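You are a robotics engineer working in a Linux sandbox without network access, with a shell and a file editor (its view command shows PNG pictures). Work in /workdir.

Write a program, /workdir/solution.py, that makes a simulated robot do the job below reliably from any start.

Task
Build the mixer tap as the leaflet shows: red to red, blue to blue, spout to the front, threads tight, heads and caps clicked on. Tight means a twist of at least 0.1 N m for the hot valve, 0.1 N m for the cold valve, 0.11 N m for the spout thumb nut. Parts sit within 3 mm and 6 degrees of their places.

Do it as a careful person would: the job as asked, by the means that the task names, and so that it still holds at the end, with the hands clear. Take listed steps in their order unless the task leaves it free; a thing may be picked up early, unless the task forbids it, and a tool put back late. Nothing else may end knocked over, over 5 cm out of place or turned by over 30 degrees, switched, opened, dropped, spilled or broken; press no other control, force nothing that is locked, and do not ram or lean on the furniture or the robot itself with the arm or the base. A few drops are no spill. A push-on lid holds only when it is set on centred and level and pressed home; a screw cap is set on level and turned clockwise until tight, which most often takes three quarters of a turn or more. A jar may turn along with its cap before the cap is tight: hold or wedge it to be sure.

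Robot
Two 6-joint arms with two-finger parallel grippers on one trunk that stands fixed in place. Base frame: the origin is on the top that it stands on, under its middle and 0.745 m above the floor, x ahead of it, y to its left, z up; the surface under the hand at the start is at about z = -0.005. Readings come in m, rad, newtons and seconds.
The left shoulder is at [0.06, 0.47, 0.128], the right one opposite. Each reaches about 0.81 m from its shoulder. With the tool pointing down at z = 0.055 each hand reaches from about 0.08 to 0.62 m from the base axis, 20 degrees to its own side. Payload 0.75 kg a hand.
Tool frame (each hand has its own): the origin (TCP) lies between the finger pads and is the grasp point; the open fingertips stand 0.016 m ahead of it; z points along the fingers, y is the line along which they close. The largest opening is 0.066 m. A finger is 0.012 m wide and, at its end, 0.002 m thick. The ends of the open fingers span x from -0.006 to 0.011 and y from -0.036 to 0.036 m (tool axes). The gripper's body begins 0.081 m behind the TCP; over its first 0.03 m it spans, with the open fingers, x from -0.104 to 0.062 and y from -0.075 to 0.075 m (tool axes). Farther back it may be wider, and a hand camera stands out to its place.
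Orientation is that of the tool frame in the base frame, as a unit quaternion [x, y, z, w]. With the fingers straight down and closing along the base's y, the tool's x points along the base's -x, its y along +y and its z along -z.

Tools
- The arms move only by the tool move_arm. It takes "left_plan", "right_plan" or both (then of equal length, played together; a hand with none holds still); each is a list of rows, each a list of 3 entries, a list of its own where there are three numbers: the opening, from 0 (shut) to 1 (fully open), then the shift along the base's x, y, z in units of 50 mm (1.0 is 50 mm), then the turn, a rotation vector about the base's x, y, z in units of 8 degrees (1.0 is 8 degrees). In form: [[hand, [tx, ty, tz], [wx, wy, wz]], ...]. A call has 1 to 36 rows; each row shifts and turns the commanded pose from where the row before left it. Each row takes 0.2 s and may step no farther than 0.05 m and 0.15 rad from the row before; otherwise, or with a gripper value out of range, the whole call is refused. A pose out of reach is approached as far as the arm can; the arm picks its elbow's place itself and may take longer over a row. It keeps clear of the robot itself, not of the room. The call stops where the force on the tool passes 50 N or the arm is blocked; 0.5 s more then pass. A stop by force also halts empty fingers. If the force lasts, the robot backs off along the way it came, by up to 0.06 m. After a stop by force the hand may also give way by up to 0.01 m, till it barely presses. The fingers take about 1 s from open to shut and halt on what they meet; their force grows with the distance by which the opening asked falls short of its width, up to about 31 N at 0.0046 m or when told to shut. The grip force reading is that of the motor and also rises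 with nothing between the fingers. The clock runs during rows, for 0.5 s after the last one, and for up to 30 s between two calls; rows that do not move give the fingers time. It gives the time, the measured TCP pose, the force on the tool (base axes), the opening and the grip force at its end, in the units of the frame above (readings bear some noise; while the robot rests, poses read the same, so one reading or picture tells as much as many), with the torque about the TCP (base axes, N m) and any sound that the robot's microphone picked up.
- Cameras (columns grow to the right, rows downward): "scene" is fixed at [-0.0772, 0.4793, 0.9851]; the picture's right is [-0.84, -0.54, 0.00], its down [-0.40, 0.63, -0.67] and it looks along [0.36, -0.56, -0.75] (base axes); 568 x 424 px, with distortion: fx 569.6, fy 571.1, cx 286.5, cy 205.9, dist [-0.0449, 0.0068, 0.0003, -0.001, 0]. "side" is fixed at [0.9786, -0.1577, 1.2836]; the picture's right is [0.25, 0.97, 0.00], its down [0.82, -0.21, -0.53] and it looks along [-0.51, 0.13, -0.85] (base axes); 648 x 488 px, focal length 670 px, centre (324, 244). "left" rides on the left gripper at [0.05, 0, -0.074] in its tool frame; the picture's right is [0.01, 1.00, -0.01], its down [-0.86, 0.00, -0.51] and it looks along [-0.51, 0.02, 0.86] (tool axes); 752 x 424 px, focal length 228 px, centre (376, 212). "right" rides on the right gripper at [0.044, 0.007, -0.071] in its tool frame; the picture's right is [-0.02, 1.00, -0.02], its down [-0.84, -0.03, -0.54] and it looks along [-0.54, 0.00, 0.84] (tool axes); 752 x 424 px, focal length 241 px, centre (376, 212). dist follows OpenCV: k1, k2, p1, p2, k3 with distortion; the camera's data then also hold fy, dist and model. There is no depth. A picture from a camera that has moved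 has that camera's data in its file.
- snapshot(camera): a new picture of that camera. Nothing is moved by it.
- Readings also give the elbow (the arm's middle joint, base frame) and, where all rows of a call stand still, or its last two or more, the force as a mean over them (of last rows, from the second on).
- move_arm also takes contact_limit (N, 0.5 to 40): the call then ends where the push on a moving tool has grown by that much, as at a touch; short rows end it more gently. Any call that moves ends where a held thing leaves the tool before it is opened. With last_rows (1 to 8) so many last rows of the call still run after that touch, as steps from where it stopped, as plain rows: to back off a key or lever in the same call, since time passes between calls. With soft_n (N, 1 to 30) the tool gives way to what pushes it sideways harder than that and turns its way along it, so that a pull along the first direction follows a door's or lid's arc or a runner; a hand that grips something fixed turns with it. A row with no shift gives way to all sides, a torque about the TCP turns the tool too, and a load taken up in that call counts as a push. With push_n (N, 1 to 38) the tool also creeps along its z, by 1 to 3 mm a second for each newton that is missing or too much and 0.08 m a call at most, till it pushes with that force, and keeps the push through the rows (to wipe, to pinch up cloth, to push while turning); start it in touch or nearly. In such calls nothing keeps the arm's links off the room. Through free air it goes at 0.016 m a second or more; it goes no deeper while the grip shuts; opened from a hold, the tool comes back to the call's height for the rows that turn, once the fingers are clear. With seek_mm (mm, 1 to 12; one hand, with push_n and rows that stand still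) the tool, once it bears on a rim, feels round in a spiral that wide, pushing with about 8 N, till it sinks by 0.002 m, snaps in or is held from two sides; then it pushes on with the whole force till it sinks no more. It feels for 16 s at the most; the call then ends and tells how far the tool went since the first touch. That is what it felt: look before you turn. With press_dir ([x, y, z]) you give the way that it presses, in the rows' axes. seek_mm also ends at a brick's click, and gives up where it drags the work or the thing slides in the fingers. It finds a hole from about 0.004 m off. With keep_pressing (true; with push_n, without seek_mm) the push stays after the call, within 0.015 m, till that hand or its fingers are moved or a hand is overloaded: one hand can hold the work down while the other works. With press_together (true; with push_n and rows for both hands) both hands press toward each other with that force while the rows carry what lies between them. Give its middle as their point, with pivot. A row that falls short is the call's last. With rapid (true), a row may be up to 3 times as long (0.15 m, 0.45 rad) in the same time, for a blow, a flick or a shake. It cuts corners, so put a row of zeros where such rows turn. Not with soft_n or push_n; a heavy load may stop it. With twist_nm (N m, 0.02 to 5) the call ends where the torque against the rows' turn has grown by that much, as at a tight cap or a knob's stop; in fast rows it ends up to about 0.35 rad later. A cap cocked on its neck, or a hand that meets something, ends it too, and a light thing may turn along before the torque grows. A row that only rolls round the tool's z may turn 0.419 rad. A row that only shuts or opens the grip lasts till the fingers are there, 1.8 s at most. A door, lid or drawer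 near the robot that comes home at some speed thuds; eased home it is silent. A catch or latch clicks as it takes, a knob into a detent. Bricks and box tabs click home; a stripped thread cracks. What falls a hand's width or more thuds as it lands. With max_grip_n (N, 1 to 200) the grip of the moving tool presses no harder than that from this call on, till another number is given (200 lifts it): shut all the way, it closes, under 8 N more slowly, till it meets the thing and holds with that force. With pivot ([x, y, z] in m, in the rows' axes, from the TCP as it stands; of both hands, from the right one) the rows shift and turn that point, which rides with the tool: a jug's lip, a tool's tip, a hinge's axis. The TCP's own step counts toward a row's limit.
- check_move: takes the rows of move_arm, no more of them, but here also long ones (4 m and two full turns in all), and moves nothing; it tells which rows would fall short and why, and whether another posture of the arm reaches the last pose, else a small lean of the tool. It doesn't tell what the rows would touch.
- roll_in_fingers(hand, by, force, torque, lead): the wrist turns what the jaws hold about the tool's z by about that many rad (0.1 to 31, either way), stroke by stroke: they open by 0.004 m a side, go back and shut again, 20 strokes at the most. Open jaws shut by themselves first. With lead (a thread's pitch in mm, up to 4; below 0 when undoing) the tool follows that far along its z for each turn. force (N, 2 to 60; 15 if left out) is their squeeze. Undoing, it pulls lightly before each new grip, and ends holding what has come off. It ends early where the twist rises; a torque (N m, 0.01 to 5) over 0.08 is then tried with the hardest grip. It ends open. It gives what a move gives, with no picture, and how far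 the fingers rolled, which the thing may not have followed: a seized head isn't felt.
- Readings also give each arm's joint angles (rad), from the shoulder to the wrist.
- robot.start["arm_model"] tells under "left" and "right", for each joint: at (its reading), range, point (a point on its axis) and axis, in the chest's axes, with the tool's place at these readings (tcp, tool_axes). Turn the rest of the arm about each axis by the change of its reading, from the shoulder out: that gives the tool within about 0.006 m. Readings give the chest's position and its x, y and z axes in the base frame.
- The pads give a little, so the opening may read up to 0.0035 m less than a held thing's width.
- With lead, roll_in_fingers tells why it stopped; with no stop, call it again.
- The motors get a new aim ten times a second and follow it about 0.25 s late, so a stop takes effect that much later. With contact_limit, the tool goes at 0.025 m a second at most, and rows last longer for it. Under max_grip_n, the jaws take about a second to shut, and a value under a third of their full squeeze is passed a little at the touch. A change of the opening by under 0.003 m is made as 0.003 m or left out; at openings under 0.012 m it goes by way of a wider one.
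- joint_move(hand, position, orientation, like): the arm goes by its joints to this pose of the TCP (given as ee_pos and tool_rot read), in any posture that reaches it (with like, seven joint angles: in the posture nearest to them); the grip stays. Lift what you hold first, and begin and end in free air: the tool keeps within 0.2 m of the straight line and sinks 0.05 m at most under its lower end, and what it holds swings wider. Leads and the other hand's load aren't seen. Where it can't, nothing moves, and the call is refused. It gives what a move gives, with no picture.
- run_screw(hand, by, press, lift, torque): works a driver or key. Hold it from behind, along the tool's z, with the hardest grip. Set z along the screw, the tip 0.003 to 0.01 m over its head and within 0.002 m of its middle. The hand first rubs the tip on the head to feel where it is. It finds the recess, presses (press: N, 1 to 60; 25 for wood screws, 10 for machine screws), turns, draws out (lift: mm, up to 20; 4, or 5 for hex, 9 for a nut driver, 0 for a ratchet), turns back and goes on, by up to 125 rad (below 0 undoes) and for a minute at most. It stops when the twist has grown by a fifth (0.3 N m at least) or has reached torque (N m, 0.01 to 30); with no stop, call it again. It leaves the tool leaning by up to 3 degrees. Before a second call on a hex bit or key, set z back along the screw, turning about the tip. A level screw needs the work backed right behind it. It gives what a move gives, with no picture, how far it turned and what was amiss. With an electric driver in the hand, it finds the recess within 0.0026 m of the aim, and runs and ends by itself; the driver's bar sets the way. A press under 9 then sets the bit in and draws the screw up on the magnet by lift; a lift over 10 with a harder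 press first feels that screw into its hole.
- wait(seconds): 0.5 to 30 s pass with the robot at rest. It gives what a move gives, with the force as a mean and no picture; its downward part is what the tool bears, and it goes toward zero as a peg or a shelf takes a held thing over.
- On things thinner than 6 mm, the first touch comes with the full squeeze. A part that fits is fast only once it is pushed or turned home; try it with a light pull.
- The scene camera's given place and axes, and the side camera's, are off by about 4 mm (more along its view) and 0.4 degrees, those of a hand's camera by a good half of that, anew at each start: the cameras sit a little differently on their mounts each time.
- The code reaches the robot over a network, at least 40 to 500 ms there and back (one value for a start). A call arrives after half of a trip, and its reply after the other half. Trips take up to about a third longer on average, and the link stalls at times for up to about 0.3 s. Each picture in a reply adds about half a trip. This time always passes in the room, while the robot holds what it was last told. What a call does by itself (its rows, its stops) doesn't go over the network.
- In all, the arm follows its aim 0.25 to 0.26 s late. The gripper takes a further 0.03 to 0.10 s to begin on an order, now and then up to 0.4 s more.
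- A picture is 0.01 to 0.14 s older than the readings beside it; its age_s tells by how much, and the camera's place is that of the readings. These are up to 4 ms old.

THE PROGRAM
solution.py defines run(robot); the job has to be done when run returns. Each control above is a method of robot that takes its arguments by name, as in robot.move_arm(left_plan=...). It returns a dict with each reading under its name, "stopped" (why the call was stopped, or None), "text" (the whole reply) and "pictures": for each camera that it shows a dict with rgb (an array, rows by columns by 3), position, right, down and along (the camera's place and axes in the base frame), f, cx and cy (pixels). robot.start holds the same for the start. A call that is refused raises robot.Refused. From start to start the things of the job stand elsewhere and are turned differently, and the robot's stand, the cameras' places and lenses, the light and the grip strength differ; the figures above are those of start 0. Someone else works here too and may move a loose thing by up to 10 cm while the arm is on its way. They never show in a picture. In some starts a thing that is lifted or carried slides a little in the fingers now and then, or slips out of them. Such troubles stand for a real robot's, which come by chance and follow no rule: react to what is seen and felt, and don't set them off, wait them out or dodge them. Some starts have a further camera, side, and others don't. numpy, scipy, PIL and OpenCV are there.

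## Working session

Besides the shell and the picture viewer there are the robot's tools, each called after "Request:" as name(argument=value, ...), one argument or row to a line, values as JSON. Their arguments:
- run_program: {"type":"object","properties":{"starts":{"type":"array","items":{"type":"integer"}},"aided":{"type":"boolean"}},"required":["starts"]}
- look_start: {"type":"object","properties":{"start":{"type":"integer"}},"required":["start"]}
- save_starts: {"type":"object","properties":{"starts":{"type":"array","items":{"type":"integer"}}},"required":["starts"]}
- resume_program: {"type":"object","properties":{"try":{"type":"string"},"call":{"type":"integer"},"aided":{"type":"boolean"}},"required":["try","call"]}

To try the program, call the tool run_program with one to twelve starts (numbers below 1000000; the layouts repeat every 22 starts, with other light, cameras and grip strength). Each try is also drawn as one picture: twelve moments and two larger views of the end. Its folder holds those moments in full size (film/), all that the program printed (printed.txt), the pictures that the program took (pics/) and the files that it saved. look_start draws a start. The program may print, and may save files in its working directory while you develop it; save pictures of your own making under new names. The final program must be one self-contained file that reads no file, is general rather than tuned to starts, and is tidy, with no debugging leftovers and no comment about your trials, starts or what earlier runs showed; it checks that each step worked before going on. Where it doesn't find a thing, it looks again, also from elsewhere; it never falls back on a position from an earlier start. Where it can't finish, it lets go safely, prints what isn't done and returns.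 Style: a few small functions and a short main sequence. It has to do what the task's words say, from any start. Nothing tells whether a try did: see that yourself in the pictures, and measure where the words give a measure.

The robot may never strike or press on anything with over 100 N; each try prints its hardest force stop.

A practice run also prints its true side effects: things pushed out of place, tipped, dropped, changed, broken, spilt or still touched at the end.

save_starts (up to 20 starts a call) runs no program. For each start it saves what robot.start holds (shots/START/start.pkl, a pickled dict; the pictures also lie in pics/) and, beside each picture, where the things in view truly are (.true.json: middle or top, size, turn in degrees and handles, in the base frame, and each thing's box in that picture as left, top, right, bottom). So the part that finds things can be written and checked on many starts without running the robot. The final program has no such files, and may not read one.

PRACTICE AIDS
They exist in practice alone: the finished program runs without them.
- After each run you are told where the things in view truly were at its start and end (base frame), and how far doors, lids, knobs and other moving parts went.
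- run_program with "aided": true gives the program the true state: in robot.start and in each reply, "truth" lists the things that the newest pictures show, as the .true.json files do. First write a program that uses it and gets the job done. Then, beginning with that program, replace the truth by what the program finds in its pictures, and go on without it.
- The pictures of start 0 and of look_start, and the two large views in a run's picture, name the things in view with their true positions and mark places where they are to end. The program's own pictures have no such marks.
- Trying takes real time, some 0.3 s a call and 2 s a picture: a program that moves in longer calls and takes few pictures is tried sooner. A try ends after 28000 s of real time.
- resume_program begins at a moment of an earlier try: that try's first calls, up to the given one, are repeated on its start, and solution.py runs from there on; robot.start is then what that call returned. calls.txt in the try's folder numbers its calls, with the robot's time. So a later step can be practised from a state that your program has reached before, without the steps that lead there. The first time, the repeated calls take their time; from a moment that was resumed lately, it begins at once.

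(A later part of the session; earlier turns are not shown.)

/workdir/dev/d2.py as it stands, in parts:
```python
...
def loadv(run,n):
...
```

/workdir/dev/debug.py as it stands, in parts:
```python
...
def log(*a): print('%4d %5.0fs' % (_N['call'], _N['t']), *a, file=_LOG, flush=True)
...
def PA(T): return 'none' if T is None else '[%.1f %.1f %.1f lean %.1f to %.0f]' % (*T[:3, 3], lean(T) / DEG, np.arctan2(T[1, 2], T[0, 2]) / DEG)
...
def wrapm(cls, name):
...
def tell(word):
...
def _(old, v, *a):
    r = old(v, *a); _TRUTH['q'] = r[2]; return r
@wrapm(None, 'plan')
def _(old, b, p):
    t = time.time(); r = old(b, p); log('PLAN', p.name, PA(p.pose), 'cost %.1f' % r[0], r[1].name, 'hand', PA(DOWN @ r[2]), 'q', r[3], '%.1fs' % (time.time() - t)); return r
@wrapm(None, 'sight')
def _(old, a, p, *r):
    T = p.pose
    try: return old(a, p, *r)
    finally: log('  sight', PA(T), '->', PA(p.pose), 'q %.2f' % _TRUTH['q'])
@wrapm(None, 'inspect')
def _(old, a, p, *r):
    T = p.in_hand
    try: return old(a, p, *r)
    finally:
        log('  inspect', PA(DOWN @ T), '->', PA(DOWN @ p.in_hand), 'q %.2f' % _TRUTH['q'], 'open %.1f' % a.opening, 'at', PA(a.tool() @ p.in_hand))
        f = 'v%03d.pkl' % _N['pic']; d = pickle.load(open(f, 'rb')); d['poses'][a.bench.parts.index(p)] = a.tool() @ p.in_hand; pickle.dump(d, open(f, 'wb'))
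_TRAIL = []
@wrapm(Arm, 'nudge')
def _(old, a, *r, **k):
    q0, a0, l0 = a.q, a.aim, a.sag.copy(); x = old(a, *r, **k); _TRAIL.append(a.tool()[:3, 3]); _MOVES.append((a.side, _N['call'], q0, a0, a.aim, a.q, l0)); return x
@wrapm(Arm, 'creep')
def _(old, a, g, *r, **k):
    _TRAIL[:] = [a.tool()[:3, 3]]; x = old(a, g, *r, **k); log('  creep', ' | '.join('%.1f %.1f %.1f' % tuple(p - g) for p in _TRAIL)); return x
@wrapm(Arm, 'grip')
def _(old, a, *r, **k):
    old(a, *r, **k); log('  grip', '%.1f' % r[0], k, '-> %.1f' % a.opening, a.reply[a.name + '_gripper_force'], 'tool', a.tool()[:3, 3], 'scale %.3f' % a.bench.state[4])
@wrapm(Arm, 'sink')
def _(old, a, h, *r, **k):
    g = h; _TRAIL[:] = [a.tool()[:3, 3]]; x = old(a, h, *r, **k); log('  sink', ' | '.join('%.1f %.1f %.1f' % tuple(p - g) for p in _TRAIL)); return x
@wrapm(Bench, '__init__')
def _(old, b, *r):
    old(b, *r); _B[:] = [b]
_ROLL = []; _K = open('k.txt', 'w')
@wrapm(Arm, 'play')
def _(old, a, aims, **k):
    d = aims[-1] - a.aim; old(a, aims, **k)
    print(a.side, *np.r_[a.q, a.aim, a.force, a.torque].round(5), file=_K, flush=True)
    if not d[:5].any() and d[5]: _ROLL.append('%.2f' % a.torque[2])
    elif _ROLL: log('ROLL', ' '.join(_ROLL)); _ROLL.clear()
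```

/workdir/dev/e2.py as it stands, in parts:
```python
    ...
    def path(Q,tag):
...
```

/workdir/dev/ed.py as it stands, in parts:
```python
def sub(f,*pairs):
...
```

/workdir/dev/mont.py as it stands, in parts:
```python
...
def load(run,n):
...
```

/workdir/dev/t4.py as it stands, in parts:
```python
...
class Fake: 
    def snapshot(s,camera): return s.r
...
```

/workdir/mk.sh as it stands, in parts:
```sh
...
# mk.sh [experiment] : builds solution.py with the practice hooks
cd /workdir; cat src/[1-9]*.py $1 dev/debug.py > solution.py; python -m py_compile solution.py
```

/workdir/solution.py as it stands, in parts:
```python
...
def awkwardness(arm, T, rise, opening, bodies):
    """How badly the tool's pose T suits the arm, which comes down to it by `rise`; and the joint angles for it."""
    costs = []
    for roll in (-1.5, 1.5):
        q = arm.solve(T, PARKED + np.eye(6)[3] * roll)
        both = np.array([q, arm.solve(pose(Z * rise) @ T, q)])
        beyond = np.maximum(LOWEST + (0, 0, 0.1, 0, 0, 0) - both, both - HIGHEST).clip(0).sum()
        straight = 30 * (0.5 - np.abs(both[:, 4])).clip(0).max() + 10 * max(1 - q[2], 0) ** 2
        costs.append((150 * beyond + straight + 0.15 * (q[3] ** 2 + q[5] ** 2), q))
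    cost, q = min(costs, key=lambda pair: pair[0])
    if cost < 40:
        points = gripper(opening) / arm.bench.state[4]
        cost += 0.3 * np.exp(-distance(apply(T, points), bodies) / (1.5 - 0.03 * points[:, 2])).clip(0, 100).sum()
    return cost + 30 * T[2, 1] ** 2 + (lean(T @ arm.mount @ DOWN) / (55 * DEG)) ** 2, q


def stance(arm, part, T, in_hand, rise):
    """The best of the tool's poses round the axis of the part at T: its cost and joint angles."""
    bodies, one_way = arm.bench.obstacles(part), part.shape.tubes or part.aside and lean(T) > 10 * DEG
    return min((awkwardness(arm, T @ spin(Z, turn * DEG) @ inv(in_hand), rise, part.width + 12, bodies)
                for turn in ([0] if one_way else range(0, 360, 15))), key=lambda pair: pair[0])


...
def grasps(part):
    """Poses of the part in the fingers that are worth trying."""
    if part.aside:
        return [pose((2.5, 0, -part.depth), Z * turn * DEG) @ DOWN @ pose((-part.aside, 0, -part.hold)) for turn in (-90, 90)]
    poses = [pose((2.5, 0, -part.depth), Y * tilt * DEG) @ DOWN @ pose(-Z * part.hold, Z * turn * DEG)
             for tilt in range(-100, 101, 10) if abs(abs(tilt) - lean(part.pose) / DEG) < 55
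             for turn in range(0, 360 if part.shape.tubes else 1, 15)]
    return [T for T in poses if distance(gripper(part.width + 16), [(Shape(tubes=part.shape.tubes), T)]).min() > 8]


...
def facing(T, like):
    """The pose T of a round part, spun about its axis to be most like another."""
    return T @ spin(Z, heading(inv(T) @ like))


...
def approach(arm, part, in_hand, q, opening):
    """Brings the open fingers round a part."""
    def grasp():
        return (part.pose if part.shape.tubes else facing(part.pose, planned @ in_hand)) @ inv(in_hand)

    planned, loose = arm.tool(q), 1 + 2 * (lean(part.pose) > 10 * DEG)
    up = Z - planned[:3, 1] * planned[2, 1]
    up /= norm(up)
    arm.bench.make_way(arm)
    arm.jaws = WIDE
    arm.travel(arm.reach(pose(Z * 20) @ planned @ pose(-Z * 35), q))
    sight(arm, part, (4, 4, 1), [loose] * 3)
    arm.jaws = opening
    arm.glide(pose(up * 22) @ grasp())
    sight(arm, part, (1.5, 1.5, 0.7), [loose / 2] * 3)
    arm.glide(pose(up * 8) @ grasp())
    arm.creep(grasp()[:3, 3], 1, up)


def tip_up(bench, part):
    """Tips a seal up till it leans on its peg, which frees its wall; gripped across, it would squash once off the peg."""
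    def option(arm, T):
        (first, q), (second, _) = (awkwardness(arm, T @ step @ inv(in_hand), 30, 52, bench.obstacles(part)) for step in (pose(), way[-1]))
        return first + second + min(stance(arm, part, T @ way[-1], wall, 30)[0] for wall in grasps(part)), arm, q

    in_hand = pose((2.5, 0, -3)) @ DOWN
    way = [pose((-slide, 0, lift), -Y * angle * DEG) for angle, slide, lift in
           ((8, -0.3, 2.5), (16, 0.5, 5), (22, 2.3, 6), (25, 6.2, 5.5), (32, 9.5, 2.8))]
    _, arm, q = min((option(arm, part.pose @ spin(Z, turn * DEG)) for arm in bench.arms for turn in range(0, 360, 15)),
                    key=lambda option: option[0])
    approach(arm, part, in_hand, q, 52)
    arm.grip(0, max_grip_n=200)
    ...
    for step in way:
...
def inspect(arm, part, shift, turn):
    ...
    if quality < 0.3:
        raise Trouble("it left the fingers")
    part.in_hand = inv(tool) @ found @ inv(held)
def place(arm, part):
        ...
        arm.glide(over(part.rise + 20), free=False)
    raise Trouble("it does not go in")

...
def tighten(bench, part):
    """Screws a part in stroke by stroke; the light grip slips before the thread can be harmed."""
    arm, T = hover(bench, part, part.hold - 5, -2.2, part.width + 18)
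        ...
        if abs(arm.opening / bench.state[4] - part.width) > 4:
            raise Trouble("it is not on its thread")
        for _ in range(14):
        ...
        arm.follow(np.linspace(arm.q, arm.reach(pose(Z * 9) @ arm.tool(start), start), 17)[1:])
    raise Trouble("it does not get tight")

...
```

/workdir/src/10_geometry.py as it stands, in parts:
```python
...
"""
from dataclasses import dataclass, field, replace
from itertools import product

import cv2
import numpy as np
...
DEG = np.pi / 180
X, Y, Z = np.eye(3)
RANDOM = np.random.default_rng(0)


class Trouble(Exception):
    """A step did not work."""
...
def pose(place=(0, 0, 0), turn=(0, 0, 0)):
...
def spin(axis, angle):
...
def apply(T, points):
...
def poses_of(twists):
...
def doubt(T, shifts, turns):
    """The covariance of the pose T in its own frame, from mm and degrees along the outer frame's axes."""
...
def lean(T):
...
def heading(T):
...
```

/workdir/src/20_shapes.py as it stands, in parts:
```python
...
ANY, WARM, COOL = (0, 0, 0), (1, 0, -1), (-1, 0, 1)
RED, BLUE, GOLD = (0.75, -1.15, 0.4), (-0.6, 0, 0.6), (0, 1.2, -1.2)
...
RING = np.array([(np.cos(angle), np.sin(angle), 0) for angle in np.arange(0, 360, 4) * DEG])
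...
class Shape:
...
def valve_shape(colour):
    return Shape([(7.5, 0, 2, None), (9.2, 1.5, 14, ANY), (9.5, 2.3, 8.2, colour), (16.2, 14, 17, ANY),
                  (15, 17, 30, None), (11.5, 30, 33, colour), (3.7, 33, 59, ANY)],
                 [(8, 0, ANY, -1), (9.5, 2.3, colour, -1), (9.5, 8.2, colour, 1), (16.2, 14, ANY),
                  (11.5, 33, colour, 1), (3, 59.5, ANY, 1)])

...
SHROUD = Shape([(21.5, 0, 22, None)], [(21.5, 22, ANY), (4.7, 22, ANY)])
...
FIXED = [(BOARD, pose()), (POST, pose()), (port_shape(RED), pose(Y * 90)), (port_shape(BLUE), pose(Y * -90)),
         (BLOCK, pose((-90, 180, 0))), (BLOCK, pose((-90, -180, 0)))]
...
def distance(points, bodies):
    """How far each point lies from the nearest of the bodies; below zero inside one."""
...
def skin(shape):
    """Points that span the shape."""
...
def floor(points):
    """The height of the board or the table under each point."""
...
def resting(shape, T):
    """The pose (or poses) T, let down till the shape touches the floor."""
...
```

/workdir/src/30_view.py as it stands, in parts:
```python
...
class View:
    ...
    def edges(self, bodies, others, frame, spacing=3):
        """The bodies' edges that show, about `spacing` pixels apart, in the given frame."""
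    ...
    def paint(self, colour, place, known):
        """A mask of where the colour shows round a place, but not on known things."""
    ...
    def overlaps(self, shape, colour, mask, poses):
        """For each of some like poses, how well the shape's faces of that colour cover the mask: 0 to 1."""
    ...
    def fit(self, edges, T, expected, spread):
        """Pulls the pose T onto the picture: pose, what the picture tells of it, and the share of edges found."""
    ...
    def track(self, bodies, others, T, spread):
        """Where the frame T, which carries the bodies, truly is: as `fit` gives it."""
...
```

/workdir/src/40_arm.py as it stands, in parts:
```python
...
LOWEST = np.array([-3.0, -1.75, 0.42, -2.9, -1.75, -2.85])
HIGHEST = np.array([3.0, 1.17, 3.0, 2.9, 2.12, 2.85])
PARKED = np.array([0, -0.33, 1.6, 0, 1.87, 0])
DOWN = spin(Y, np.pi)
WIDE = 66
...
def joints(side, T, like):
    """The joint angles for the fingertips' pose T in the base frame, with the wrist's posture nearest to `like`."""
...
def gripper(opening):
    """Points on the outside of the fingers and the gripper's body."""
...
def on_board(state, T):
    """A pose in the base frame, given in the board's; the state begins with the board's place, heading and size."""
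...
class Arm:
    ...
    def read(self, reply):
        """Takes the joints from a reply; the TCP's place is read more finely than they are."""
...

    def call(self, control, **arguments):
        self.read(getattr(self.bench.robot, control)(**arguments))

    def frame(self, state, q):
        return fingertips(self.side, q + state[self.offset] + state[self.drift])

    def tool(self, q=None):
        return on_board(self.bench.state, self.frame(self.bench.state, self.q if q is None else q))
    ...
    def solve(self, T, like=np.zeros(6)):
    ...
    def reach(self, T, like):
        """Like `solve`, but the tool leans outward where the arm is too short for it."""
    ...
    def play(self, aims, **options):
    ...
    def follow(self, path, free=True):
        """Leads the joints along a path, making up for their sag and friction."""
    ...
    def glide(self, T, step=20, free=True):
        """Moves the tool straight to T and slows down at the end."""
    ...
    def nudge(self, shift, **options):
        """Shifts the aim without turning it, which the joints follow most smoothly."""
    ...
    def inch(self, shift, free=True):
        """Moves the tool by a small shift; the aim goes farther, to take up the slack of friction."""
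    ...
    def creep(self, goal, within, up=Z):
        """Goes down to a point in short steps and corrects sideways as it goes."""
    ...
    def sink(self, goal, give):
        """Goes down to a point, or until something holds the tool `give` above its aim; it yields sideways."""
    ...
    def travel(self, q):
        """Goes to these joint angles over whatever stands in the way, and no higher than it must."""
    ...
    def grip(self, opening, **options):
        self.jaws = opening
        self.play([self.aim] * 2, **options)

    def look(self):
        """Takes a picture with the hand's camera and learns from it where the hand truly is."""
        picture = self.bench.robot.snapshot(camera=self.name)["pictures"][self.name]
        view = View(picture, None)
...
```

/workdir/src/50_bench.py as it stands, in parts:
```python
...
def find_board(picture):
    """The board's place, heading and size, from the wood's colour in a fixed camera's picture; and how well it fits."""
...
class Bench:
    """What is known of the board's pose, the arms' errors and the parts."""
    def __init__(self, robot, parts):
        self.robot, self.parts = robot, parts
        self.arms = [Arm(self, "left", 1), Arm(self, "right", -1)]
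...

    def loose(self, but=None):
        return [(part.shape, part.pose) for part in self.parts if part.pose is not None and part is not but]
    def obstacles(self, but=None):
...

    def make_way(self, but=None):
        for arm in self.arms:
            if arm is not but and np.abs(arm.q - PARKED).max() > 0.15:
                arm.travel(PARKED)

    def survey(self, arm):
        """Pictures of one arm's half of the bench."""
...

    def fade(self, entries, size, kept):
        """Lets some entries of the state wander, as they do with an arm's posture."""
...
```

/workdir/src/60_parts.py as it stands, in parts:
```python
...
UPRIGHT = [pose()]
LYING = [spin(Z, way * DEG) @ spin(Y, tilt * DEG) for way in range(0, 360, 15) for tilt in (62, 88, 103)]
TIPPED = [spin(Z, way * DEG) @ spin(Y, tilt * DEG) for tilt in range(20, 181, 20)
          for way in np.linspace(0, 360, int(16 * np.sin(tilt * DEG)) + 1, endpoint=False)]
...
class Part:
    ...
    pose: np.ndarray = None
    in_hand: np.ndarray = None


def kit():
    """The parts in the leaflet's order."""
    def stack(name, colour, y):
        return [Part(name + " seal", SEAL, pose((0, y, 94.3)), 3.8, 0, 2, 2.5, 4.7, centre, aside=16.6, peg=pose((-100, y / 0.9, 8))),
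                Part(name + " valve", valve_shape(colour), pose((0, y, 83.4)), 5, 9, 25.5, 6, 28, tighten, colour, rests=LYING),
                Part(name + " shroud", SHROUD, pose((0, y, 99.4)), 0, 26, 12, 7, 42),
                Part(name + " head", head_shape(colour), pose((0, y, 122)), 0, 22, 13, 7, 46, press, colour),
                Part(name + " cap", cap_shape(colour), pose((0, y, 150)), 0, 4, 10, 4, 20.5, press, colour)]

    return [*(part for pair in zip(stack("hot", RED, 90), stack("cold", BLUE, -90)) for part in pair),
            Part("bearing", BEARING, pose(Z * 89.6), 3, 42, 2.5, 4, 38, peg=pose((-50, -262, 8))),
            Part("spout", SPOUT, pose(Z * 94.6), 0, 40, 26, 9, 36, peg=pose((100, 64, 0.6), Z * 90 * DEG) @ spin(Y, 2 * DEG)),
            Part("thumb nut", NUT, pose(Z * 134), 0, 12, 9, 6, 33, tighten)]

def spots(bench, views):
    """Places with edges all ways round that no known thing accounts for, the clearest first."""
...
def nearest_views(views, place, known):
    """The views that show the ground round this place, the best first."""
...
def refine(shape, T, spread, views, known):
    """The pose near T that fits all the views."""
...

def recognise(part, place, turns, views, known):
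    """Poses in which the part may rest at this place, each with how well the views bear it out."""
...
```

View /workdir/v/a.png

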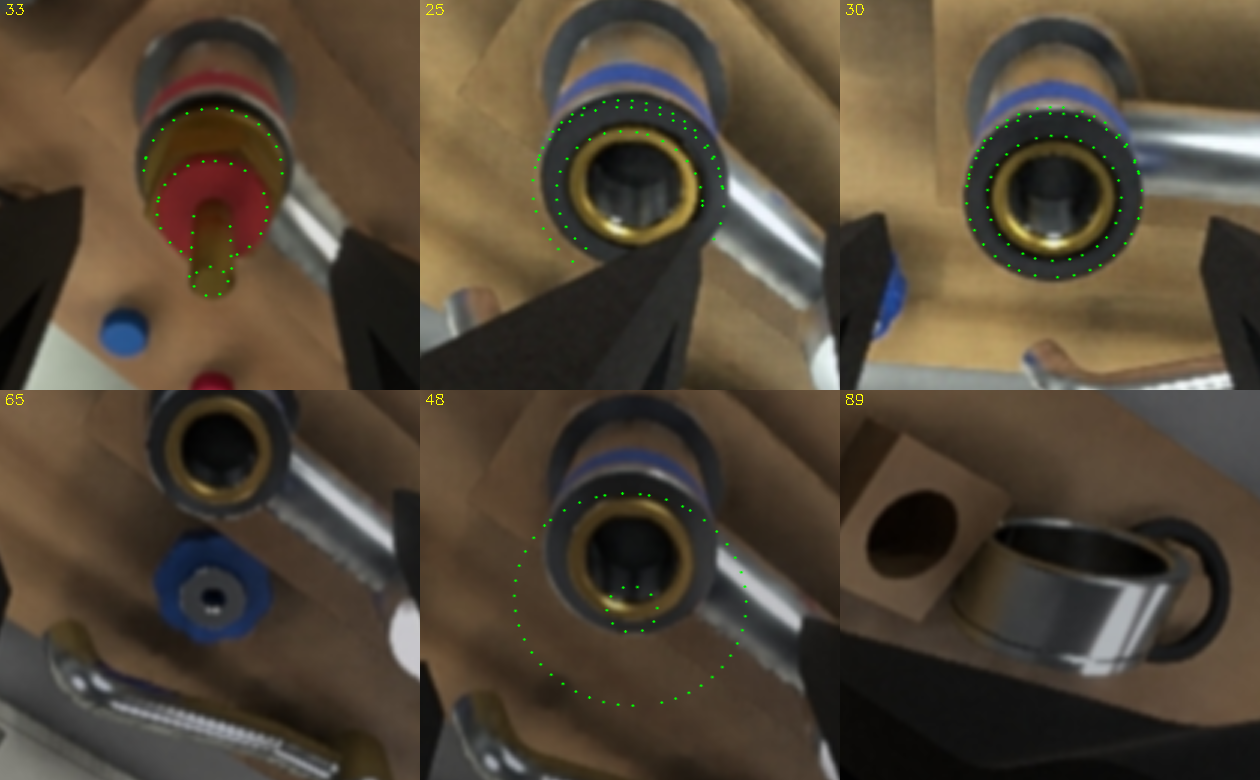

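```bash
cd /workdir/dev && cat > t10.py <<'EOF'
from d2 import *
def variants(c):
    S=[(7.5, 0, 2, None), (9.2, 1.5, 14, ANY), (9.5, 2.3, 8.2, c), (16.2, 14, 17, ANY),(15, 17, 30, None), (11.5, 30, 33, c), (3.7, 33, 59, ANY)]
    R=[(8, 0, ANY, -1), (9.5, 2.3, c, -1), (9.5, 8.2, c, 1), (16.2, 14, ANY),(11.5, 33, c, 1), (3, 59.5, ANY, 1)]
    S2=S[:4]+[(14,17,30,None),(12,30,33,c),(3.9,33,59,ANY)]
    return [Shape(S,R),Shape(S,R+[(11.5,30,c,-1)]),Shape(S2,R[:4]+[(12,33,c,1),(12,30,c,-1),(3.3,59.5,ANY,1)])]
for run in ('034_start4','034_start5'):
  for n in range(20,60):
    v=loadv(run,n)
    for i,c in ((2,RED),(3,BLUE)):
        T=v.d['poses'][i]
        if T is not None and norm(apply(T,Z*30)-v.d['tool'][:3,3])<65 and (v.d['poses'][i+2] is None or v.d['poses'][i+2][2,3]<30):
            o=[]
            for s in variants(c):
                F,_,q=v.track([(s,T)],FIXED,T,doubt(T,(2,2,2),(3,3,3)));o.append('%.2f %s'%(q,np.round((F-T)[:3,3],1)))
            print(run[-1],n,i,'z%.0f'%T[2,3],*o)
EOF
python t10.py | sed -E 's/  */ /g'
```

```text
4 21 2 z20 0.59 [-0.6 0. 0.8] 0.63 [-0.7 -0. 1. ] 0.63 [-0.5 0.1 1. ]
4 22 2 z21 0.56 [ 0.5 -0.4 0.6] 0.58 [ 0.7 -0.2 0.3] 0.63 [ 0.9 -0. 0.6]
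4 23 2 z65 0.52 [ 0.1 0. -0.1] 0.57 [-0.1 -0.2 0. ] 0.65 [0.4 0.2 0. ]
4 24 2 z131 0.62 [ 0. 0.1 -0.1] 0.58 [0. 0.1 0. ] 0.45 [-0.5 -0.1 -0.7]
4 25 2 z103 0.50 [-1.4 -0.4 0.6] 0.45 [-1.4 -0.4 0.2] 0.48 [-1. -0.2 -0.6]
4 26 2 z90 0.49 [2.2 0.5 0.7] 0.60 [-0.1 -0.1 0.2] 0.60 [ 0.2 0.3 -0.9]
4 27 2 z90 0.54 [ 1.1 1.2 -1.2] 0.64 [ 0.5 -1.4 0.8] 0.60 [ 0.9 -1.2 -1.5]
4 28 2 z90 0.43 [-0.3 -4.2 -0.3] 0.62 [ 0.5 -1. 0.9] 0.57 [ 0.6 -0.9 -0.7]
4 29 2 z90 0.42 [-0.8 -3.5 -1.2] 0.67 [-0.3 -0.5 0.4] 0.55 [ 0.4 1.8 -2.2]
4 30 2 z90 0.59 [ 0.3 2.1 -1. ] 0.71 [-0.4 -0.5 -0.2] 0.53 [ 0.1 2. -2.3]
4 31 2 z90 0.58 [-1.4 -5.3 1.3] 0.64 [-0. -0.5 -1.1] 0.59 [-0. -0.4 -3. ]
4 32 2 z90 0.68 [-0.4 -0.5 -1.8] 0.66 [-0.4 -0.4 -2.4] 0.59 [-0.4 -0.4 -3.8]
4 33 2 z83 0.58 [0.9 0.3 2.2] 0.55 [0.9 0.4 2.2] 0.49 [ 0.3 -0.1 0.7]
4 34 3 z9 0.72 [ 0.8 -1.8 1. ] 0.73 [ 0.8 -1.9 0.9] 0.75 [ 0.8 -1.8 0.7]
4 35 3 z9 0.70 [-0. 0.3 0.4] 0.70 [-0. 0.3 0.4] 0.67 [-0.1 0.2 -0.1]
4 36 3 z52 0.26 [ 1.8 0.7 -3.4] 0.22 [ 2.2 0.6 -3.3] 0.37 [ 2.3 0.7 -2. ]
5 31 2 z20 0.48 [-0.4 0.1 0.7] 0.53 [-0.3 0.2 0.9] 0.58 [-0.4 -0.3 0.6]
5 32 2 z20 0.56 [0.4 1.9 2. ] 0.51 [0.4 1.7 1.7] 0.56 [0.3 1.3 1.4]
5 33 2 z52 0.48 [0.1 0.5 0.6] 0.49 [-0. -0.2 -0.5] 0.56 [-0.1 -0.5 -0.2]
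5 34 2 z130 0.58 [-0. -0. -0.] 0.59 [-0.2 -0.2 -0. ] 0.65 [ 0. -0.1 -0.3]
5 35 2 z103 0.63 [-0.1 -0. 0. ] 0.66 [-0.1 -0.1 0.1] 0.61 [ 0.1 -0. -0.3]
5 36 2 z110 0.66 [-0.1 -0.1 0. ] 0.63 [-0. -0. 0.1] 0.65 [ 0.2 0. -0.2]
5 37 2 z104 0.60 [0.1 0. 0.1] 0.64 [-0.1 -0.1 -0. ] 0.60 [ 0.4 0.2 -0.3]
5 38 2 z90 0.65 [-0.7 0.2 -1.4] 0.63 [-0.6 0.1 -1.2] 0.68 [-0.6 0.1 -2. ]
5 39 2 z88 0.48 [-1.3 -4.9 1.6] 0.54 [0.8 2.7 0.4] 0.56 [ 0.1 -0.5 -1.2]
5 40 2 z88 0.65 [ 0. -0.7 1.3] 0.65 [ 0. -0.7 1.3] 0.62 [-0. -0.6 -1. ]
5 41 2 z88 0.64 [-0. -0.7 1. ] 0.66 [-0. -0.6 0.7] 0.60 [-0. -0.4 -1.6]
5 42 2 z88 0.66 [-0.2 -0. 0.1] 0.65 [-0.2 0. 0.1] 0.59 [-0.3 0.3 -2.7]
5 43 2 z88 0.64 [-0.8 -0.1 -0.7] 0.63 [-0.9 -0. -1. ] 0.58 [-0.8 0.1 -3.4]
5 44 2 z88 0.38 [ 0.2 -2.4 -1.2] 0.64 [-0.3 -0.3 -1.9] 0.59 [-0.4 -0.2 -3.9]
5 45 2 z83 0.48 [-0.1 0.3 1.6] 0.60 [-0.7 -0.1 2.6] 0.60 [-0.6 -0. -0.1]
5 46 3 z8 0.58 [-4. 1.2 2.1] 0.59 [-4.6 1.5 1.8] 0.60 [-4.7 1.4 1.8]
5 47 3 z8 0.54 [-0.3 1.2 0.8] 0.53 [-0. 1.1 0.7] 0.62 [-0.5 1.2 1. ]
5 48 3 z48 0.43 [-1.2 0.6 0.1] 0.51 [ 0.2 0. -0. ] 0.61 [-0.7 0.1 0. ]
5 49 3 z133 0.63 [-0.1 -0. 0. ] 0.65 [-0.1 -0.1 0.1] 0.67 [ 0.1 -0.1 -0.8]
5 50 3 z103 0.61 [0.2 0.1 0.1] 0.63 [ 0.1 -0.1 0.1] 0.65 [-0.1 0.1 -0.9]
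5 51 3 z107 0.49 [ 1.2 -0.6 -0.5] 0.63 [-0.1 0.1 0. ] 0.64 [-0.1 0.1 -0.8]
5 52 3 z103 0.51 [ 0.4 -0.5 0. ] 0.60 [0. 0.1 0.1] 0.66 [-0.2 0.1 -0.9]
5 53 3 z89 0.60 [-0.8 0.1 0.1] 0.62 [-0.6 0. 0.2] 0.65 [-0.5 0.2 -1.1]
5 54 3 z89 0.38 [ 4.5 0.3 -0.5] 0.64 [ 0.6 -0.5 1.5] 0.63 [ 0.3 -0.6 -1.1]
5 55 3 z89 0.58 [-2.3 -0.4 -0.3] 0.63 [ 0.5 -0.5 1.3] 0.64 [ 0.3 -0.7 -0.6]
5 56 3 z89 0.66 [ 0.3 -0.7 0.4] 0.65 [ 0.3 -0.7 0.6] 0.64 [ 0.1 -0.7 -1.7]
5 57 3 z89 0.65 [ 0.1 -1. -0.3] 0.65 [ 0.2 -1. -0.2] 0.67 [-0.1 -1.1 -2.6]
5 58 3 z89 0.52 [ 6. -0.8 1. ] 0.65 [-0.1 -0.9 -1.1] 0.66 [-0.4 -1.1 -3.5]
5 59 3 z89 0.62 [-0.1 -0.8 -2. ] 0.62 [-0. -0.8 -1.8] 0.62 [-0.3 -0.9 -4.3]
```

```bash
cd /workdir && cat > /tmp/e.py <<'EOF'
import sys; sys.path.insert(0,'/workdir/dev')
from ed import sub
sub('src/10_geometry.py','dataclass, field, replace','dataclass, field')
sub('src/20_shapes.py',
'(15, 17, 30, None), (11.5, 30, 33, colour), (3.7, 33, 59, ANY)]','(14, 17, 30, None), (11.9, 30, 33, colour), (3.9, 33, 59, ANY)]',
'(11.5, 33, colour, 1), (3, 59.5, ANY, 1)]','(11.9, 30, colour, -1), (11.9, 33, colour, 1), (3.3, 59.5, ANY, 1)]')
sub('src/40_arm.py',
'self.read(getattr(self.bench.robot, control)(**arguments))','self.read(self.bench.call(control, **arguments))',
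'self.bench.robot.snapshot(camera=self.name)','self.bench.call("snapshot", camera=self.name)',
'''        self.jaws = opening
        self.play([self.aim] * 2, **options)
''','''        """Moves the fingers, after taking the strain out of the joints."""
        self.play([self.q - self.sag])
        self.jaws = opening
        self.play([self.aim] * 2, **options)

    def holds(self, part):
        return abs(self.opening / self.bench.state[4] - part.width) < 1.5 + 0.08 * part.width
''')
sub('src/50_bench.py',
'self.robot, self.parts = robot, parts','self.robot, self.parts, self.sounds = robot, parts, ""',
'''    def loose(self''','''    def call(self, control, **arguments):
        reply = getattr(self.robot, control)(**arguments)
        self.sounds += reply["text"].partition("heard:")[2].partition("\\n")[0]
        return reply

    def loose(self''',
'''    def make_way(self, but=None):
        for arm in self.arms:
            if arm is not but and np.abs(arm.q - PARKED).max() > 0.15:
''','''    def arms_out(self):
        return [arm for arm in self.arms if np.abs(arm.q - PARKED).max() > 0.15]

    def make_way(self, but=None):
        for arm in self.arms_out():
            if arm is not but:
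''',
('    def survey(','    def fade('),'''    def survey(self, stray):
        """Pictures of the whole bench, from places that differ each time by about `stray`."""
        for arm in self.arms:
            self.make_way(arm)
            arm.jaws = WIDE
            for x, y, turn in ((-20, 120, -75), (-130, 200, -10), (-20, 300, -90), (120, 200, -165)) + RANDOM.normal(0, stray, (4, 3)):
                arm.travel(arm.reach(pose((x, y * arm.side, 200), Z * turn * DEG * arm.side) @ DOWN, PARKED))
                view = arm.look()
                if view.located:
                    yield view

''')
sub('src/60_parts.py',
'5, 9, 25.5, 6, 28, tighten','5, 9, 25.5, 6, 29, tighten',
'pose((0, y, 122)), 0, 22, 13','pose((0, y, 121.7)), 5.3, 17, 13',
'pose((0, y, 150)), 0, 4, 10, 4, 20.5','pose((0, y, 149)), 1.3, 4, 11, 4, 20.5',
'pose(Z * 134), 0, 12, 9, 6, 33','pose(Z * 133.7), 8.3, 5, 7, 4.5, 32.5',
('def recognise(',None),'''def recognise(part, place, families, views, known):
    """The best fit from each family of like poses round a place: how well the views bear it out, and the pose."""
    def likeness(poses, blur, others):
        T = poses[len(poses) // 2]
        scores = [view.scores(view.edges([(part.shape, T)], others, T), poses, blur) for view in views[:2]]
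        return np.mean(scores + [view.overlaps(part.shape, part.colour, mask, poses) for view, mask in zip(views, masks)], 0)

    views = nearest_views(views, place, known)[:3]
    masks = [view.paint(part.colour, place, known) for view in views[:2] if part.colour]
    if not views or masks and np.sum(masks) < 20:
        return []
    guesses = sorted((max(zip(likeness(poses, 2, []), poses), key=first) for poses in families), key=first)
    found = [refine(part.shape, T, doubt(T, (2, 2, 2), [2 + 8 * (lean(T) > 0.1)] * 3), views, known) for _, T in guesses[-8:]]
    return [(likeness(T[None], 1, known)[0], T) for T in found]


def identify(bench, part, places, views, turns):
    """How well the part fits at best, resting at any of the places with any of the turns; and that pose."""
    known, fits = bench.obstacles(), [(0, None)]
    grid = poses_of(np.mgrid[-24:25:2.5, -24:25:2.5, :1, :1, :1, :1].reshape(6, -1).T)
    points = np.vstack([skin(part.shape), (part.aside, 0, part.hold)])
    for place in places[distance(places, known) > 1]:
        families = (resting(part.shape, grid @ pose(place) @ turn @ pose(-points.mean(0))) for turn in turns)
        fits += [fit for fit in recognise(part, place, families, views, known) if distance(apply(fit[1], points), known).min() > -4]
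    return max(fits, key=first)


def take_stock(bench):
    """Looks over the whole bench and finds the parts that lie about."""
    pictures = bench.robot.start["pictures"]
    bench.state[:5] = max(find_board(pictures[name]) for name in ("scene", "side") if name in pictures)[1]
    views = list(bench.survey(0))
    for part in bench.parts:
        part.pose = part.peg
    places = spots(bench, views)
    for part in sorted(bench.parts, key=lambda part: (not part.colour, len(part.rests), -part.width)):
        if part.pose is None:
            part.pose = identify(bench, part, places, views, part.rests)[1]
    hot, cold = (part for part in bench.parts if part.shape is SHROUD)
    if hot.pose is not None and cold.pose is not None and hot.pose[1, 3] < cold.pose[1, 3]:
        hot.pose, cold.pose = cold.pose, hot.pose


def search(bench, part):
    """Looks all over the bench for a part that is not where it was thought to be."""
    views = list(bench.survey(12))
    places = spots(bench, views)
    score, tipped = identify(bench, part, places, views, TIPPED)
    fits = [identify(bench, part, places, views, part.rests), (0.85 * score, tipped)]
    for T in (part.peg, pose(Z * part.proud) @ part.seat):
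        if T is not None:
            fits += recognise(part, apply(T, Z * part.hold), [T[None]], views, bench.obstacles())
    score, T = max(fits, key=first)
    if score < 0.15:
        raise Trouble("it is nowhere to be seen")
    part.pose = T


''')
sub('src/10_geometry.py','from itertools import product\n','from itertools import product\nfrom operator import itemgetter\n','RANDOM = np.random.default_rng(0)\n','RANDOM = np.random.default_rng(0)\nfirst = itemgetter(0)\n')
EOF
python /tmp/e.py
cat > src/70_work.py <<'EOF'
# ---------------------------------------------------------------- choosing arm and grasp

def awkwardness(arm, T, rise, opening, bodies):
    """How badly the tool's pose T suits the arm, which comes down to it by `rise`; and the joint angles for it."""
    if T[2, 2] > 0.25:
        return np.inf, PARKED
    costs = []
    for roll in (-1.5, 1.5):
        q = arm.solve(T, PARKED + np.eye(6)[3] * roll)
        both = np.array([q, arm.solve(pose(Z * rise) @ T, q)])
        beyond = np.maximum(LOWEST + (0, 0, 0.1, 0, 0, 0) - both, both - HIGHEST).clip(0).sum()
        straight = 30 * (0.5 - np.abs(both[:, 4])).clip(0).max() + 10 * max(1 - q[2], 0) ** 2
        costs.append((150 * beyond + straight + 0.15 * (q[3] ** 2 + q[5] ** 2), q))
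    cost, q = min(costs, key=by_score)
    if cost > 60:
        return 10 * cost, q
    points = gripper(opening) / arm.bench.state[4]
    cost += 0.3 * np.exp(-distance(apply(T, points), bodies) / (1.5 - 0.03 * points[:, 2])).clip(0, 100).sum()
    return cost + (lean(T @ arm.mount @ DOWN) / (55 * DEG)) ** 2, q


def stance(arm, part, T, in_hand, rise):
    """The best of the tool's poses round the axis of the part at T: its cost and joint angles."""
    bodies, options = arm.bench.obstacles(part), []
    for turn in [0] if part.shape.tubes or part.aside and lean(T) > 10 * DEG else range(0, 360, 15):
        tool = T @ spin(Z, turn * DEG) @ inv(in_hand)
        if part.aside or abs(tool[2, 1]) < 0.75:
            cost, q = awkwardness(arm, tool, rise, part.gape, bodies)
            options.append((cost + 30 * tool[2, 1] ** 2 * (not part.aside), q))
    return min(options, key=by_score, default=(np.inf, PARKED))


def grasps(part):
    """Poses of the part in the fingers that are worth trying."""
    if part.aside:
        return [pose((2.5, 0, -part.depth), Z * turn * DEG) @ DOWN @ pose(-part.handle) for turn in (-90, 90)]
    poses = [pose((2.5, 0, -part.depth), Y * tilt * DEG) @ DOWN @ pose(-part.handle, Z * turn * DEG)
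             for tilt in range(-170, 181, 10) if abs(abs(tilt) - lean(part.pose) / DEG) < 55
             for turn in range(0, 360 if part.shape.tubes else 1, 15)]
    return [T for T in poses if distance(gripper(part.width + 16), [(Shape(tubes=part.shape.tubes), T)]).min() > 8]


def plan(bench, part, goal, rise):
    """The least awkward way to pick a part up and put it at the goal: cost, arm, grasp and the joint angles to pick with."""
    T, options = part.pose, [(np.inf, None, None, None)]
    if not part.shape.tubes:
        T = T @ spin(Z, np.arctan2(T[2, 1], T[2, 0])) if lean(T) > 10 * DEG else pose(T[:3, 3])
    for arm, in_hand in product(bench.arms, grasps(part)):
        cost, q = stance(arm, part, T, in_hand, 30)
        cost += 6 * abs(lean(DOWN @ in_hand) - lean(T)) / part.depth ** 0.5
        if cost < min(options, key=by_score)[0]:
            options.append((cost + stance(arm, part, goal, in_hand, rise + 10)[0], arm, in_hand, q))
    return min(options, key=by_score)


def free_places(bench, part):
    """A few clear places to put a part down: between the arms, and to either side."""
    ground = np.mgrid[-330.0:130:10, -400:401:10, :1].reshape(3, -1).T
    ground[:, 2] = floor(ground)
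    level = np.ptp(floor(ground[:, None] + RING[::9] * 35), axis=1) == 0
    room = distance(ground[:, None] + RING[::9] * 30 + Z * 30, bench.obstacles(part)).min(1)
    ground = ground[level & (room > 29)]
    return [ground[norm(ground - on_board(bench.state, pose(wish))[:3, 3], axis=1).argmin()]
            for wish in ((130, 0, 0), (350, 250, 0), (350, -250, 0))]


def route(bench, part):
    """Where to take a part next: to its seat or, if no one grasp serves for that, to a place to grip it anew."""
    seat = pose(Z * part.proud) @ part.seat
    options = [(*plan(bench, part, seat, part.rise), seat, part.rise)]
    if options[0][0] > 20:
        for place, turn in product(free_places(bench, part), UPRIGHT + LYING[1::9] * bool(lean(part.pose) > 120 * DEG)):
            stop = resting(part.shape, pose(place) @ turn @ pose(-Z * part.hold))
            cost, *how = plan(bench, part, stop, 0)
            if cost + 10 < min(options, key=by_score)[0]:
                options.append((cost + 10 + plan(bench, replace(part, pose=stop), seat, part.rise)[0], *how, stop, 0))
    cost, *how = min(options, key=by_score)
    if cost > 150:
        part.pose = None
        raise Trouble("no hand can get at it")
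    return how


# ---------------------------------------------------------------- handling the parts

def facing(T, like):
    """The pose T of a round part, spun about its axis to be most like another."""
    return T @ spin(Z, heading(inv(T) @ like))


def sight(arm, part, shifts, turn):
    """Looks at a part that the hand does not hold, and corrects its pose."""
    view, T = arm.look(), part.pose
    part.pose, _, quality = view.track([(part.shape, T)], arm.bench.obstacles(part), T, doubt(T, shifts, [turn] * 3))
    if quality < 0.4:
        part.pose = None
        raise Trouble("it is not where it should be")


def approach(arm, part, in_hand, q, opening):
    """Brings the open fingers round a part."""
    def grasp():
        return (part.pose if part.shape.tubes else facing(part.pose, planned @ in_hand)) @ inv(in_hand)

    planned, turn = arm.tool(q), 1 + 2 * (lean(part.pose) > 10 * DEG)
    up = (Z - planned[:3, 1] * planned[2, 1]) / norm(planned[:2, 1])
    arm.bench.make_way(arm)
    arm.jaws = WIDE
    arm.travel(arm.reach(pose(Z * 20) @ planned @ pose(-Z * 35), q))
    sight(arm, part, (4, 4, 1), turn)
    arm.jaws = opening
    arm.glide(pose(up * 22) @ grasp())
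    sight(arm, part, (1.5, 1.5, 0.7), turn / 2)
    arm.glide(pose(up * 8) @ grasp())
    arm.creep(grasp()[:3, 3], 1, up)


def tip_up(bench, part):
    """Tips a seal up till it leans on its peg, which frees its wall; gripped across, it would squash once off the peg."""
    def option(arm, T):
        (before, q), (after, _) = (awkwardness(arm, T @ step @ inv(across), 30, 52, bodies) for step in (pose(), way[-1]))
        return before + after + min(stance(arm, part, T @ way[-1], wall, 30)[0] for wall in grasps(part)), arm, q

    across, bodies = pose((2.5, 0, -3)) @ DOWN, bench.obstacles(part)
    way = [pose((-slide, 0, lift), -Y * angle * DEG) for angle, slide, lift in
           ((8, -0.3, 2.5), (16, 0.5, 5), (22, 2.3, 6), (25, 6.2, 5.5), (32, 8.5, 2.8), (32, 4.5, 1.8))]
    _, arm, q = min((option(arm, part.peg @ spin(Z, turn * DEG)) for arm in bench.arms for turn in range(0, 360, 15)), key=by_score)
    approach(arm, part, across, q, 52)
    arm.grip(0, max_grip_n=200)
    tool, start = arm.tool(), facing(part.peg, arm.tool() @ across)
    for step in way:
        arm.glide(start @ step @ inv(start) @ tool, free=False)
    part.pose = arm.tool() @ inv(tool) @ start
    withdraw(arm)
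    sight(arm, part, (4, 4, 2), 5)


def pick(arm, part, in_hand):
    arm.grip(0, max_grip_n=200)
    if not arm.holds(part):
        raise Trouble("the fingers missed it")
    start = arm.tool()
    part.in_hand = inv(start) @ (part.pose if part.shape.tubes else facing(part.pose, start @ in_hand))
    part.in_hand[1, 3] += apply(in_hand - part.in_hand, part.handle)[1]
    arm.load, arm.bench.sounds, on_peg, part.pose = part, "", part.lies_at(part.peg, 4), None
    for _ in range(4 * on_peg):
        arm.inch(np.r_[0.6 * (start - arm.tool())[:2, 3], 3])
    arm.glide(pose(Z * 45) @ start, 6)


def inspect(arm, part, shift, turn):
    """Looks how the part sits in the fingers, where it may have slid."""
    def trial(slide):
        spread = doubt(part.in_hand, (shift + slide, 0.4, shift + slide), (turn, turn + 3 * slide, turn))
        found, _, quality = view.track([(part.shape, T)], [], T @ pose(part.handle), spread)
        return quality - 0.03 * slide, inv(arm.tool()) @ found @ pose(-part.handle)

    if not arm.holds(part):
        raise Trouble("it left the fingers")
    view = arm.look()
    T = arm.tool() @ part.in_hand
    part.in_hand = max((0.3, part.in_hand), trial(0), trial(3), key=by_score)[1]


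def place(arm, part, goal, rise):
    """Carries the held part to the goal, the last `rise` of the way down by feel."""
    def over(height):
        return pose(Z * height) @ (goal if part.shape.tubes else facing(goal, planned @ part.in_hand)) @ inv(part.in_hand)

    def down_to(height):
        return goal[:3, 3] + Z * height - arm.tool()[:3, :3] @ part.in_hand[:3, 3]

    inspect(arm, part, 1, 3)
    q = stance(arm, part, goal, part.in_hand, rise + 10)[1]
    planned = arm.tool(q)
    arm.travel(arm.reach(over(rise + 35), q))
    for offset in (0, *RING[::23] * 1.2):
        inspect(arm, part, 1, 2)
        arm.glide(over(rise + 14))
        arm.creep(down_to(rise + 6), 1.5)
        inspect(arm, part, 0.5, 1)
        arm.creep(down_to(rise + 1) + offset, 0.5)
        arm.sink(down_to(0) + offset, 6)
        if arm.tool()[2, 3] < down_to(max(2.5, rise - 5) if rise else 8)[2]:
            part.pose, arm.load = arm.tool() @ part.in_hand, None
            withdraw(arm)
            return sight(arm, part, (2, 2, 3), 3)
        arm.glide(over(rise + 20), free=False)
    raise Trouble("it does not go in")


def withdraw(arm):
    arm.grip(min(WIDE, arm.opening + 16))
    arm.glide(pose(Z * 20) @ arm.tool() @ pose(-Z * 20), free=False)


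def move(bench, part):
    """Brings a part one step nearer to its seat."""
    if part.pose is None:
        search(bench, part)
    elif part.aside and part.lies_at(part.peg, 4):
        tip_up(bench, part)
    else:
        arm, in_hand, q, goal, rise = route(bench, part)
        approach(arm, part, in_hand, q, part.gape)
        pick(arm, part, in_hand)
        place(arm, part, goal, rise)


# ---------------------------------------------------------------- fastening

def hover(bench, part, height, roll, opening):
    """Brings the fingertips of the nearer arm down to a height on the axis of a part's seat."""
    T = pose(part.seat[:3, 3] + Z * height) @ DOWN
    arm = max(bench.arms, key=lambda arm: arm.solve(T, PARKED)[2])
    T = T @ spin(Z, roll - arm.solve(T, PARKED)[5])
    bench.make_way(arm)
    arm.jaws = opening
    arm.travel(arm.reach(pose(Z * (part.proud + 25)) @ T, PARKED))
    arm.look()
    descend(arm, T)
    return arm, T


def descend(arm, T):
    arm.glide(pose(Z * 7) @ T)
    arm.look()
    arm.creep(T[:3, 3], 1)


def bear_on(bench, part, opening, force):
    """Presses on a part till it snaps or the force is reached, and feels whether it is down on its seat."""
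    top = skin(part.shape)[:, 2].max()
    arm, T = hover(bench, part, top + part.proud + 3, 0, opening)
    heard = bench.sounds.count("snap")
    for _ in range(30):
        arm.nudge(-Z * 3)
        if bench.sounds.count("snap") > heard or arm.force[2] > force or norm(arm.force) > 45:
            break
    height = arm.tool()[2, 3] - top - part.seat[2, 3]
    arm.glide(pose(Z * 25) @ T, free=False)
    return height


def press(bench, part):
    height = bear_on(bench, part, max(part.width - 24, 6), 44)
    if "snap" not in bench.sounds.rpartition("pop")[2] or abs(height) > 3:
        raise Trouble("it did not click home")


def centre(bench, part):
    """Brings a seal over its collar by closing the fingers on the equally wide port below it, and presses it down."""
    for roll in (-0.8, 0.8):
        arm, _ = hover(bench, part, -2.5, roll, 54)
        arm.grip(0, max_grip_n=8)
        withdraw(arm)
    if abs(bear_on(bench, part, 30.5 * bench.state[4], 22)) > 2.5:
        raise Trouble("it is not down on the port")


def tighten(bench, part):
    """Screws a part in stroke by stroke; the light grip slips before the thread can be harmed."""
    arm, T = hover(bench, part, part.hold - 3, -2.2, part.width + 18)
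    roll, torques = np.eye(6)[5], []
    for _ in range(16):
        start = arm.q
        arm.grip(0, max_grip_n=15)
        if not arm.holds(part):
            raise Trouble("it is not on its thread")
        for _ in range(14):
            arm.play([arm.aim + roll * angle for angle in (0.1, 0.2, 0.3)])
            torques.append(arm.torque[2])
            if arm.torque[2] > 0.36:
                return withdraw(arm)
        arm.grip(part.width + 18)
        arm.follow(np.linspace(arm.q, arm.reach(pose(Z * 9) @ arm.tool(start), start), 17)[1:])
        descend(arm, T)
    raise Trouble("it does not get tight")


EOF
cat > src/80_main.py <<'EOF'
# ---------------------------------------------------------------- the job

def recover(bench, part):
    """Frees the hands after a failed step, and looks what has become of the part; if still held, it is put down."""
    for arm in bench.arms_out():
        if arm.load and arm.holds(part):
            stops = [resting(part.shape, pose(spot) @ turn) for spot in free_places(bench, part) for turn in UPRIGHT + LYING[1::9]]
            place(arm, part, min(stops, key=lambda T: stance(arm, part, T, part.in_hand, 10)[0] + 10 * lean(T)), 0)
        else:
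            arm.load = None
            withdraw(arm)
            if part.pose is not None:
                arm.grip(WIDE)
                sight(arm, part, (3, 3, 3), 5)


def install(bench, part):
    """Fits one part, and begins anew from wherever it is when a step fails."""
    for attempt in range(8):
        try:
            if attempt:
                recover(bench, part)
            for _ in range(5):
                if part.lies_at(pose(Z * part.proud) @ part.seat, max(6, part.rise - 4)):
                    if part.fasten:
                        part.fasten(bench, part)
                    part.pose = part.seat
                    return True
                move(bench, part)
        except Trouble as trouble:
            print(f"{part.name}: {trouble}")
    return False


def run(robot):
    bench = Bench(robot, kit())
    take_stock(bench)
    left = list(bench.parts)
    while left and install(bench, left[0]):
        left.pop(0)
    bench.make_way()
    print("Not fitted: " + ", ".join(part.name for part in left) if left else "The tap is built.")
EOF
cat > /tmp/e.py <<'EOF'
import sys; sys.path.insert(0,'/workdir/dev')
from ed import sub
sub('src/10_geometry.py','dataclass, field','dataclass, field, replace','first = itemgetter','by_score = itemgetter')
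s=open('/workdir/src/60_parts.py').read().replace('key=first','key=by_score');open('/workdir/src/60_parts.py','w').write(s)
sub('src/60_parts.py','''    in_hand: np.ndarray = None
''','''    in_hand: np.ndarray = None

    def __post_init__(self):
        self.handle = np.array([self.aside, 0, self.hold])
        self.gape = self.width + (9 if self.aside else 12)

    def lies_at(self, T, height):
        """Whether it lies on the axis of the pose T, within that height of it."""
        if self.pose is None or T is None:
            return False
        miss = inv(T) @ self.pose
        turned = abs(heading(miss)) if self.shape.tubes else 0
        return bool(norm(miss[:2, 3]) < 5 and abs(miss[2, 3]) < height and lean(miss) < 12 * DEG and turned < 4 * DEG)
''','3.8, 0, 2, 2.5, 4.7, centre','3.5, 0, 2, 1.8, 4.7, centre')
sub('dev/debug.py',
('@wrapm(None, \'plan\')','@wrapm(None, \'sight\')'),'''@wrapm(None, 'plan')
def _(old, *a):
    r = old(*a); _TRUTH.setdefault('costs', []).append(round(r[0], 1)); return r
@wrapm(None, 'route')
def _(old, b, p):
    t = time.time(); _TRUTH['costs'] = []; T = p.pose; r = old(b, p); log('PLAN', p.name, PA(T), 'cost', *_TRUTH['costs'], r[0].name, 'hand', PA(DOWN @ r[1]), 'q', r[2], 'to', PA(r[3]), '%.1fs' % (time.time() - t)); return r
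def tel(part, label='TRUE'):
    T = _TRUTH.get('t') or []; tell('xx')
    if 'b' not in _TRUTH: return
    at = (part.seat if part.pose is None else part.pose)[:2, 3]; word = part.name.split()[-1]
    C = [(on_board(_TRUTH['b'], pose(np.array(t['centre']) * 1e3))[:3, 3], t) for t in T if t['name'].endswith(word) and (not part.colour or t['name'][:3] == part.name[:3])]
    if C:
        c, t = min(C, key=lambda c: norm(c[0][:2] - at)); log(label, part.name, c, 'foot %.1f' % (c[2] - t['size'][2] * 500 / _TRUTH['b'][4]), 'tilt', t['tilt'], 'yaw %.0f' % (t['yaw'] + 90 - _TRUTH['b'][3] / DEG))
@wrapm(None, 'install')
def _(old, b, p):
    r = old(b, p); log('DONE' if r else 'FAILED', p.name); tel(p, 'FINAL'); return r
@wrapm(None, 'move')
def _(old, b, p):
    try: old(b, p)
    finally: tel(p)
@wrapm(None, 'identify')
def _(old, b, p, places, views, turns):
    t = time.time(); r = old(b, p, places, views, turns); log('IDENT', p.name, len(places), len(turns), '%.2f' % r[0], PA(r[1]), '%.0fs' % (time.time() - t)); return r
@wrapm(None, 'search')
def _(old, b, p):
    old(b, p); log('FOUND', p.name, PA(p.pose))
@wrapm(None, 'bear_on')
def _(old, b, p, *a):
    _TRUTH['f'] = 0; r = old(b, p, *a); log('PRESS', p.name, '%.1f' % r, 'F %.0f' % _TRUTH['f'], b.sounds); return r
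_print = print
def print(*a, **k):
    _print(*a, **k)
    if not k: log('SAY', *a)
''',
"f = 'v%03d.pkl' % _N['pic']; d = pickle.load(open(f, 'rb')); d['poses'][a.bench.parts.index(p)] = a.tool() @ p.in_hand; pickle.dump(d, open(f, 'wb'))","note(a, p, a.tool() @ p.in_hand)",
"""'q %.2f' % _TRUTH['q'])
@wrapm(None, 'inspect')""","""'q %.2f' % _TRUTH['q'], p.name); note(a, p, T if p.pose is None else p.pose)
def note(a, p, T):
    f = 'v%03d.pkl' % _N['pic']; d = pickle.load(open(f, 'rb')); d['poses'][a.bench.parts.index(p)] = T; pickle.dump(d, open(f, 'wb'))
@wrapm(None, 'inspect')""",
"_TRUTH['q'] = r[2]; return r","_TRUTH['q0'] = _TRUTH.get('q', 0); _TRUTH['q'] = r[2]; return r",
"'q %.2f' % _TRUTH['q'], 'open","'q %.2f %.2f' % (_TRUTH['q0'], _TRUTH['q']), 'open",
"    print(a.side, *np","    _TRUTH['f'] = max(_TRUTH.get('f', 0), a.force[2]); print(a.side, *np",
"_ROLL.append('%.2f' % a.torque[2])","_ROLL.append('%.0f' % (100 * a.torque[2]))")
EOF
python /tmp/e.py
cat > dev/x3.py <<'EOF'
def run(robot):
    bench = Bench(robot, kit())
    take_stock(bench)
    for i in (0,1,10,11,12): install(bench,bench.parts[i])
    part=bench.parts[12]
    arm,T=hover(bench,part,4,-2.2,50); tel(part); tel(bench.parts[11])
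    for g in (15,22,200):
        arm.grip(0,max_grip_n=g)
        for _ in range(10): arm.play([arm.aim+np.eye(6)[5]*a for a in (0.07,0.14)])
    withdraw(arm); arm.look(); tel(part); tel(bench.parts[11])
EOF
./mk.sh dev/x3.py
```

```text
(no output)
```

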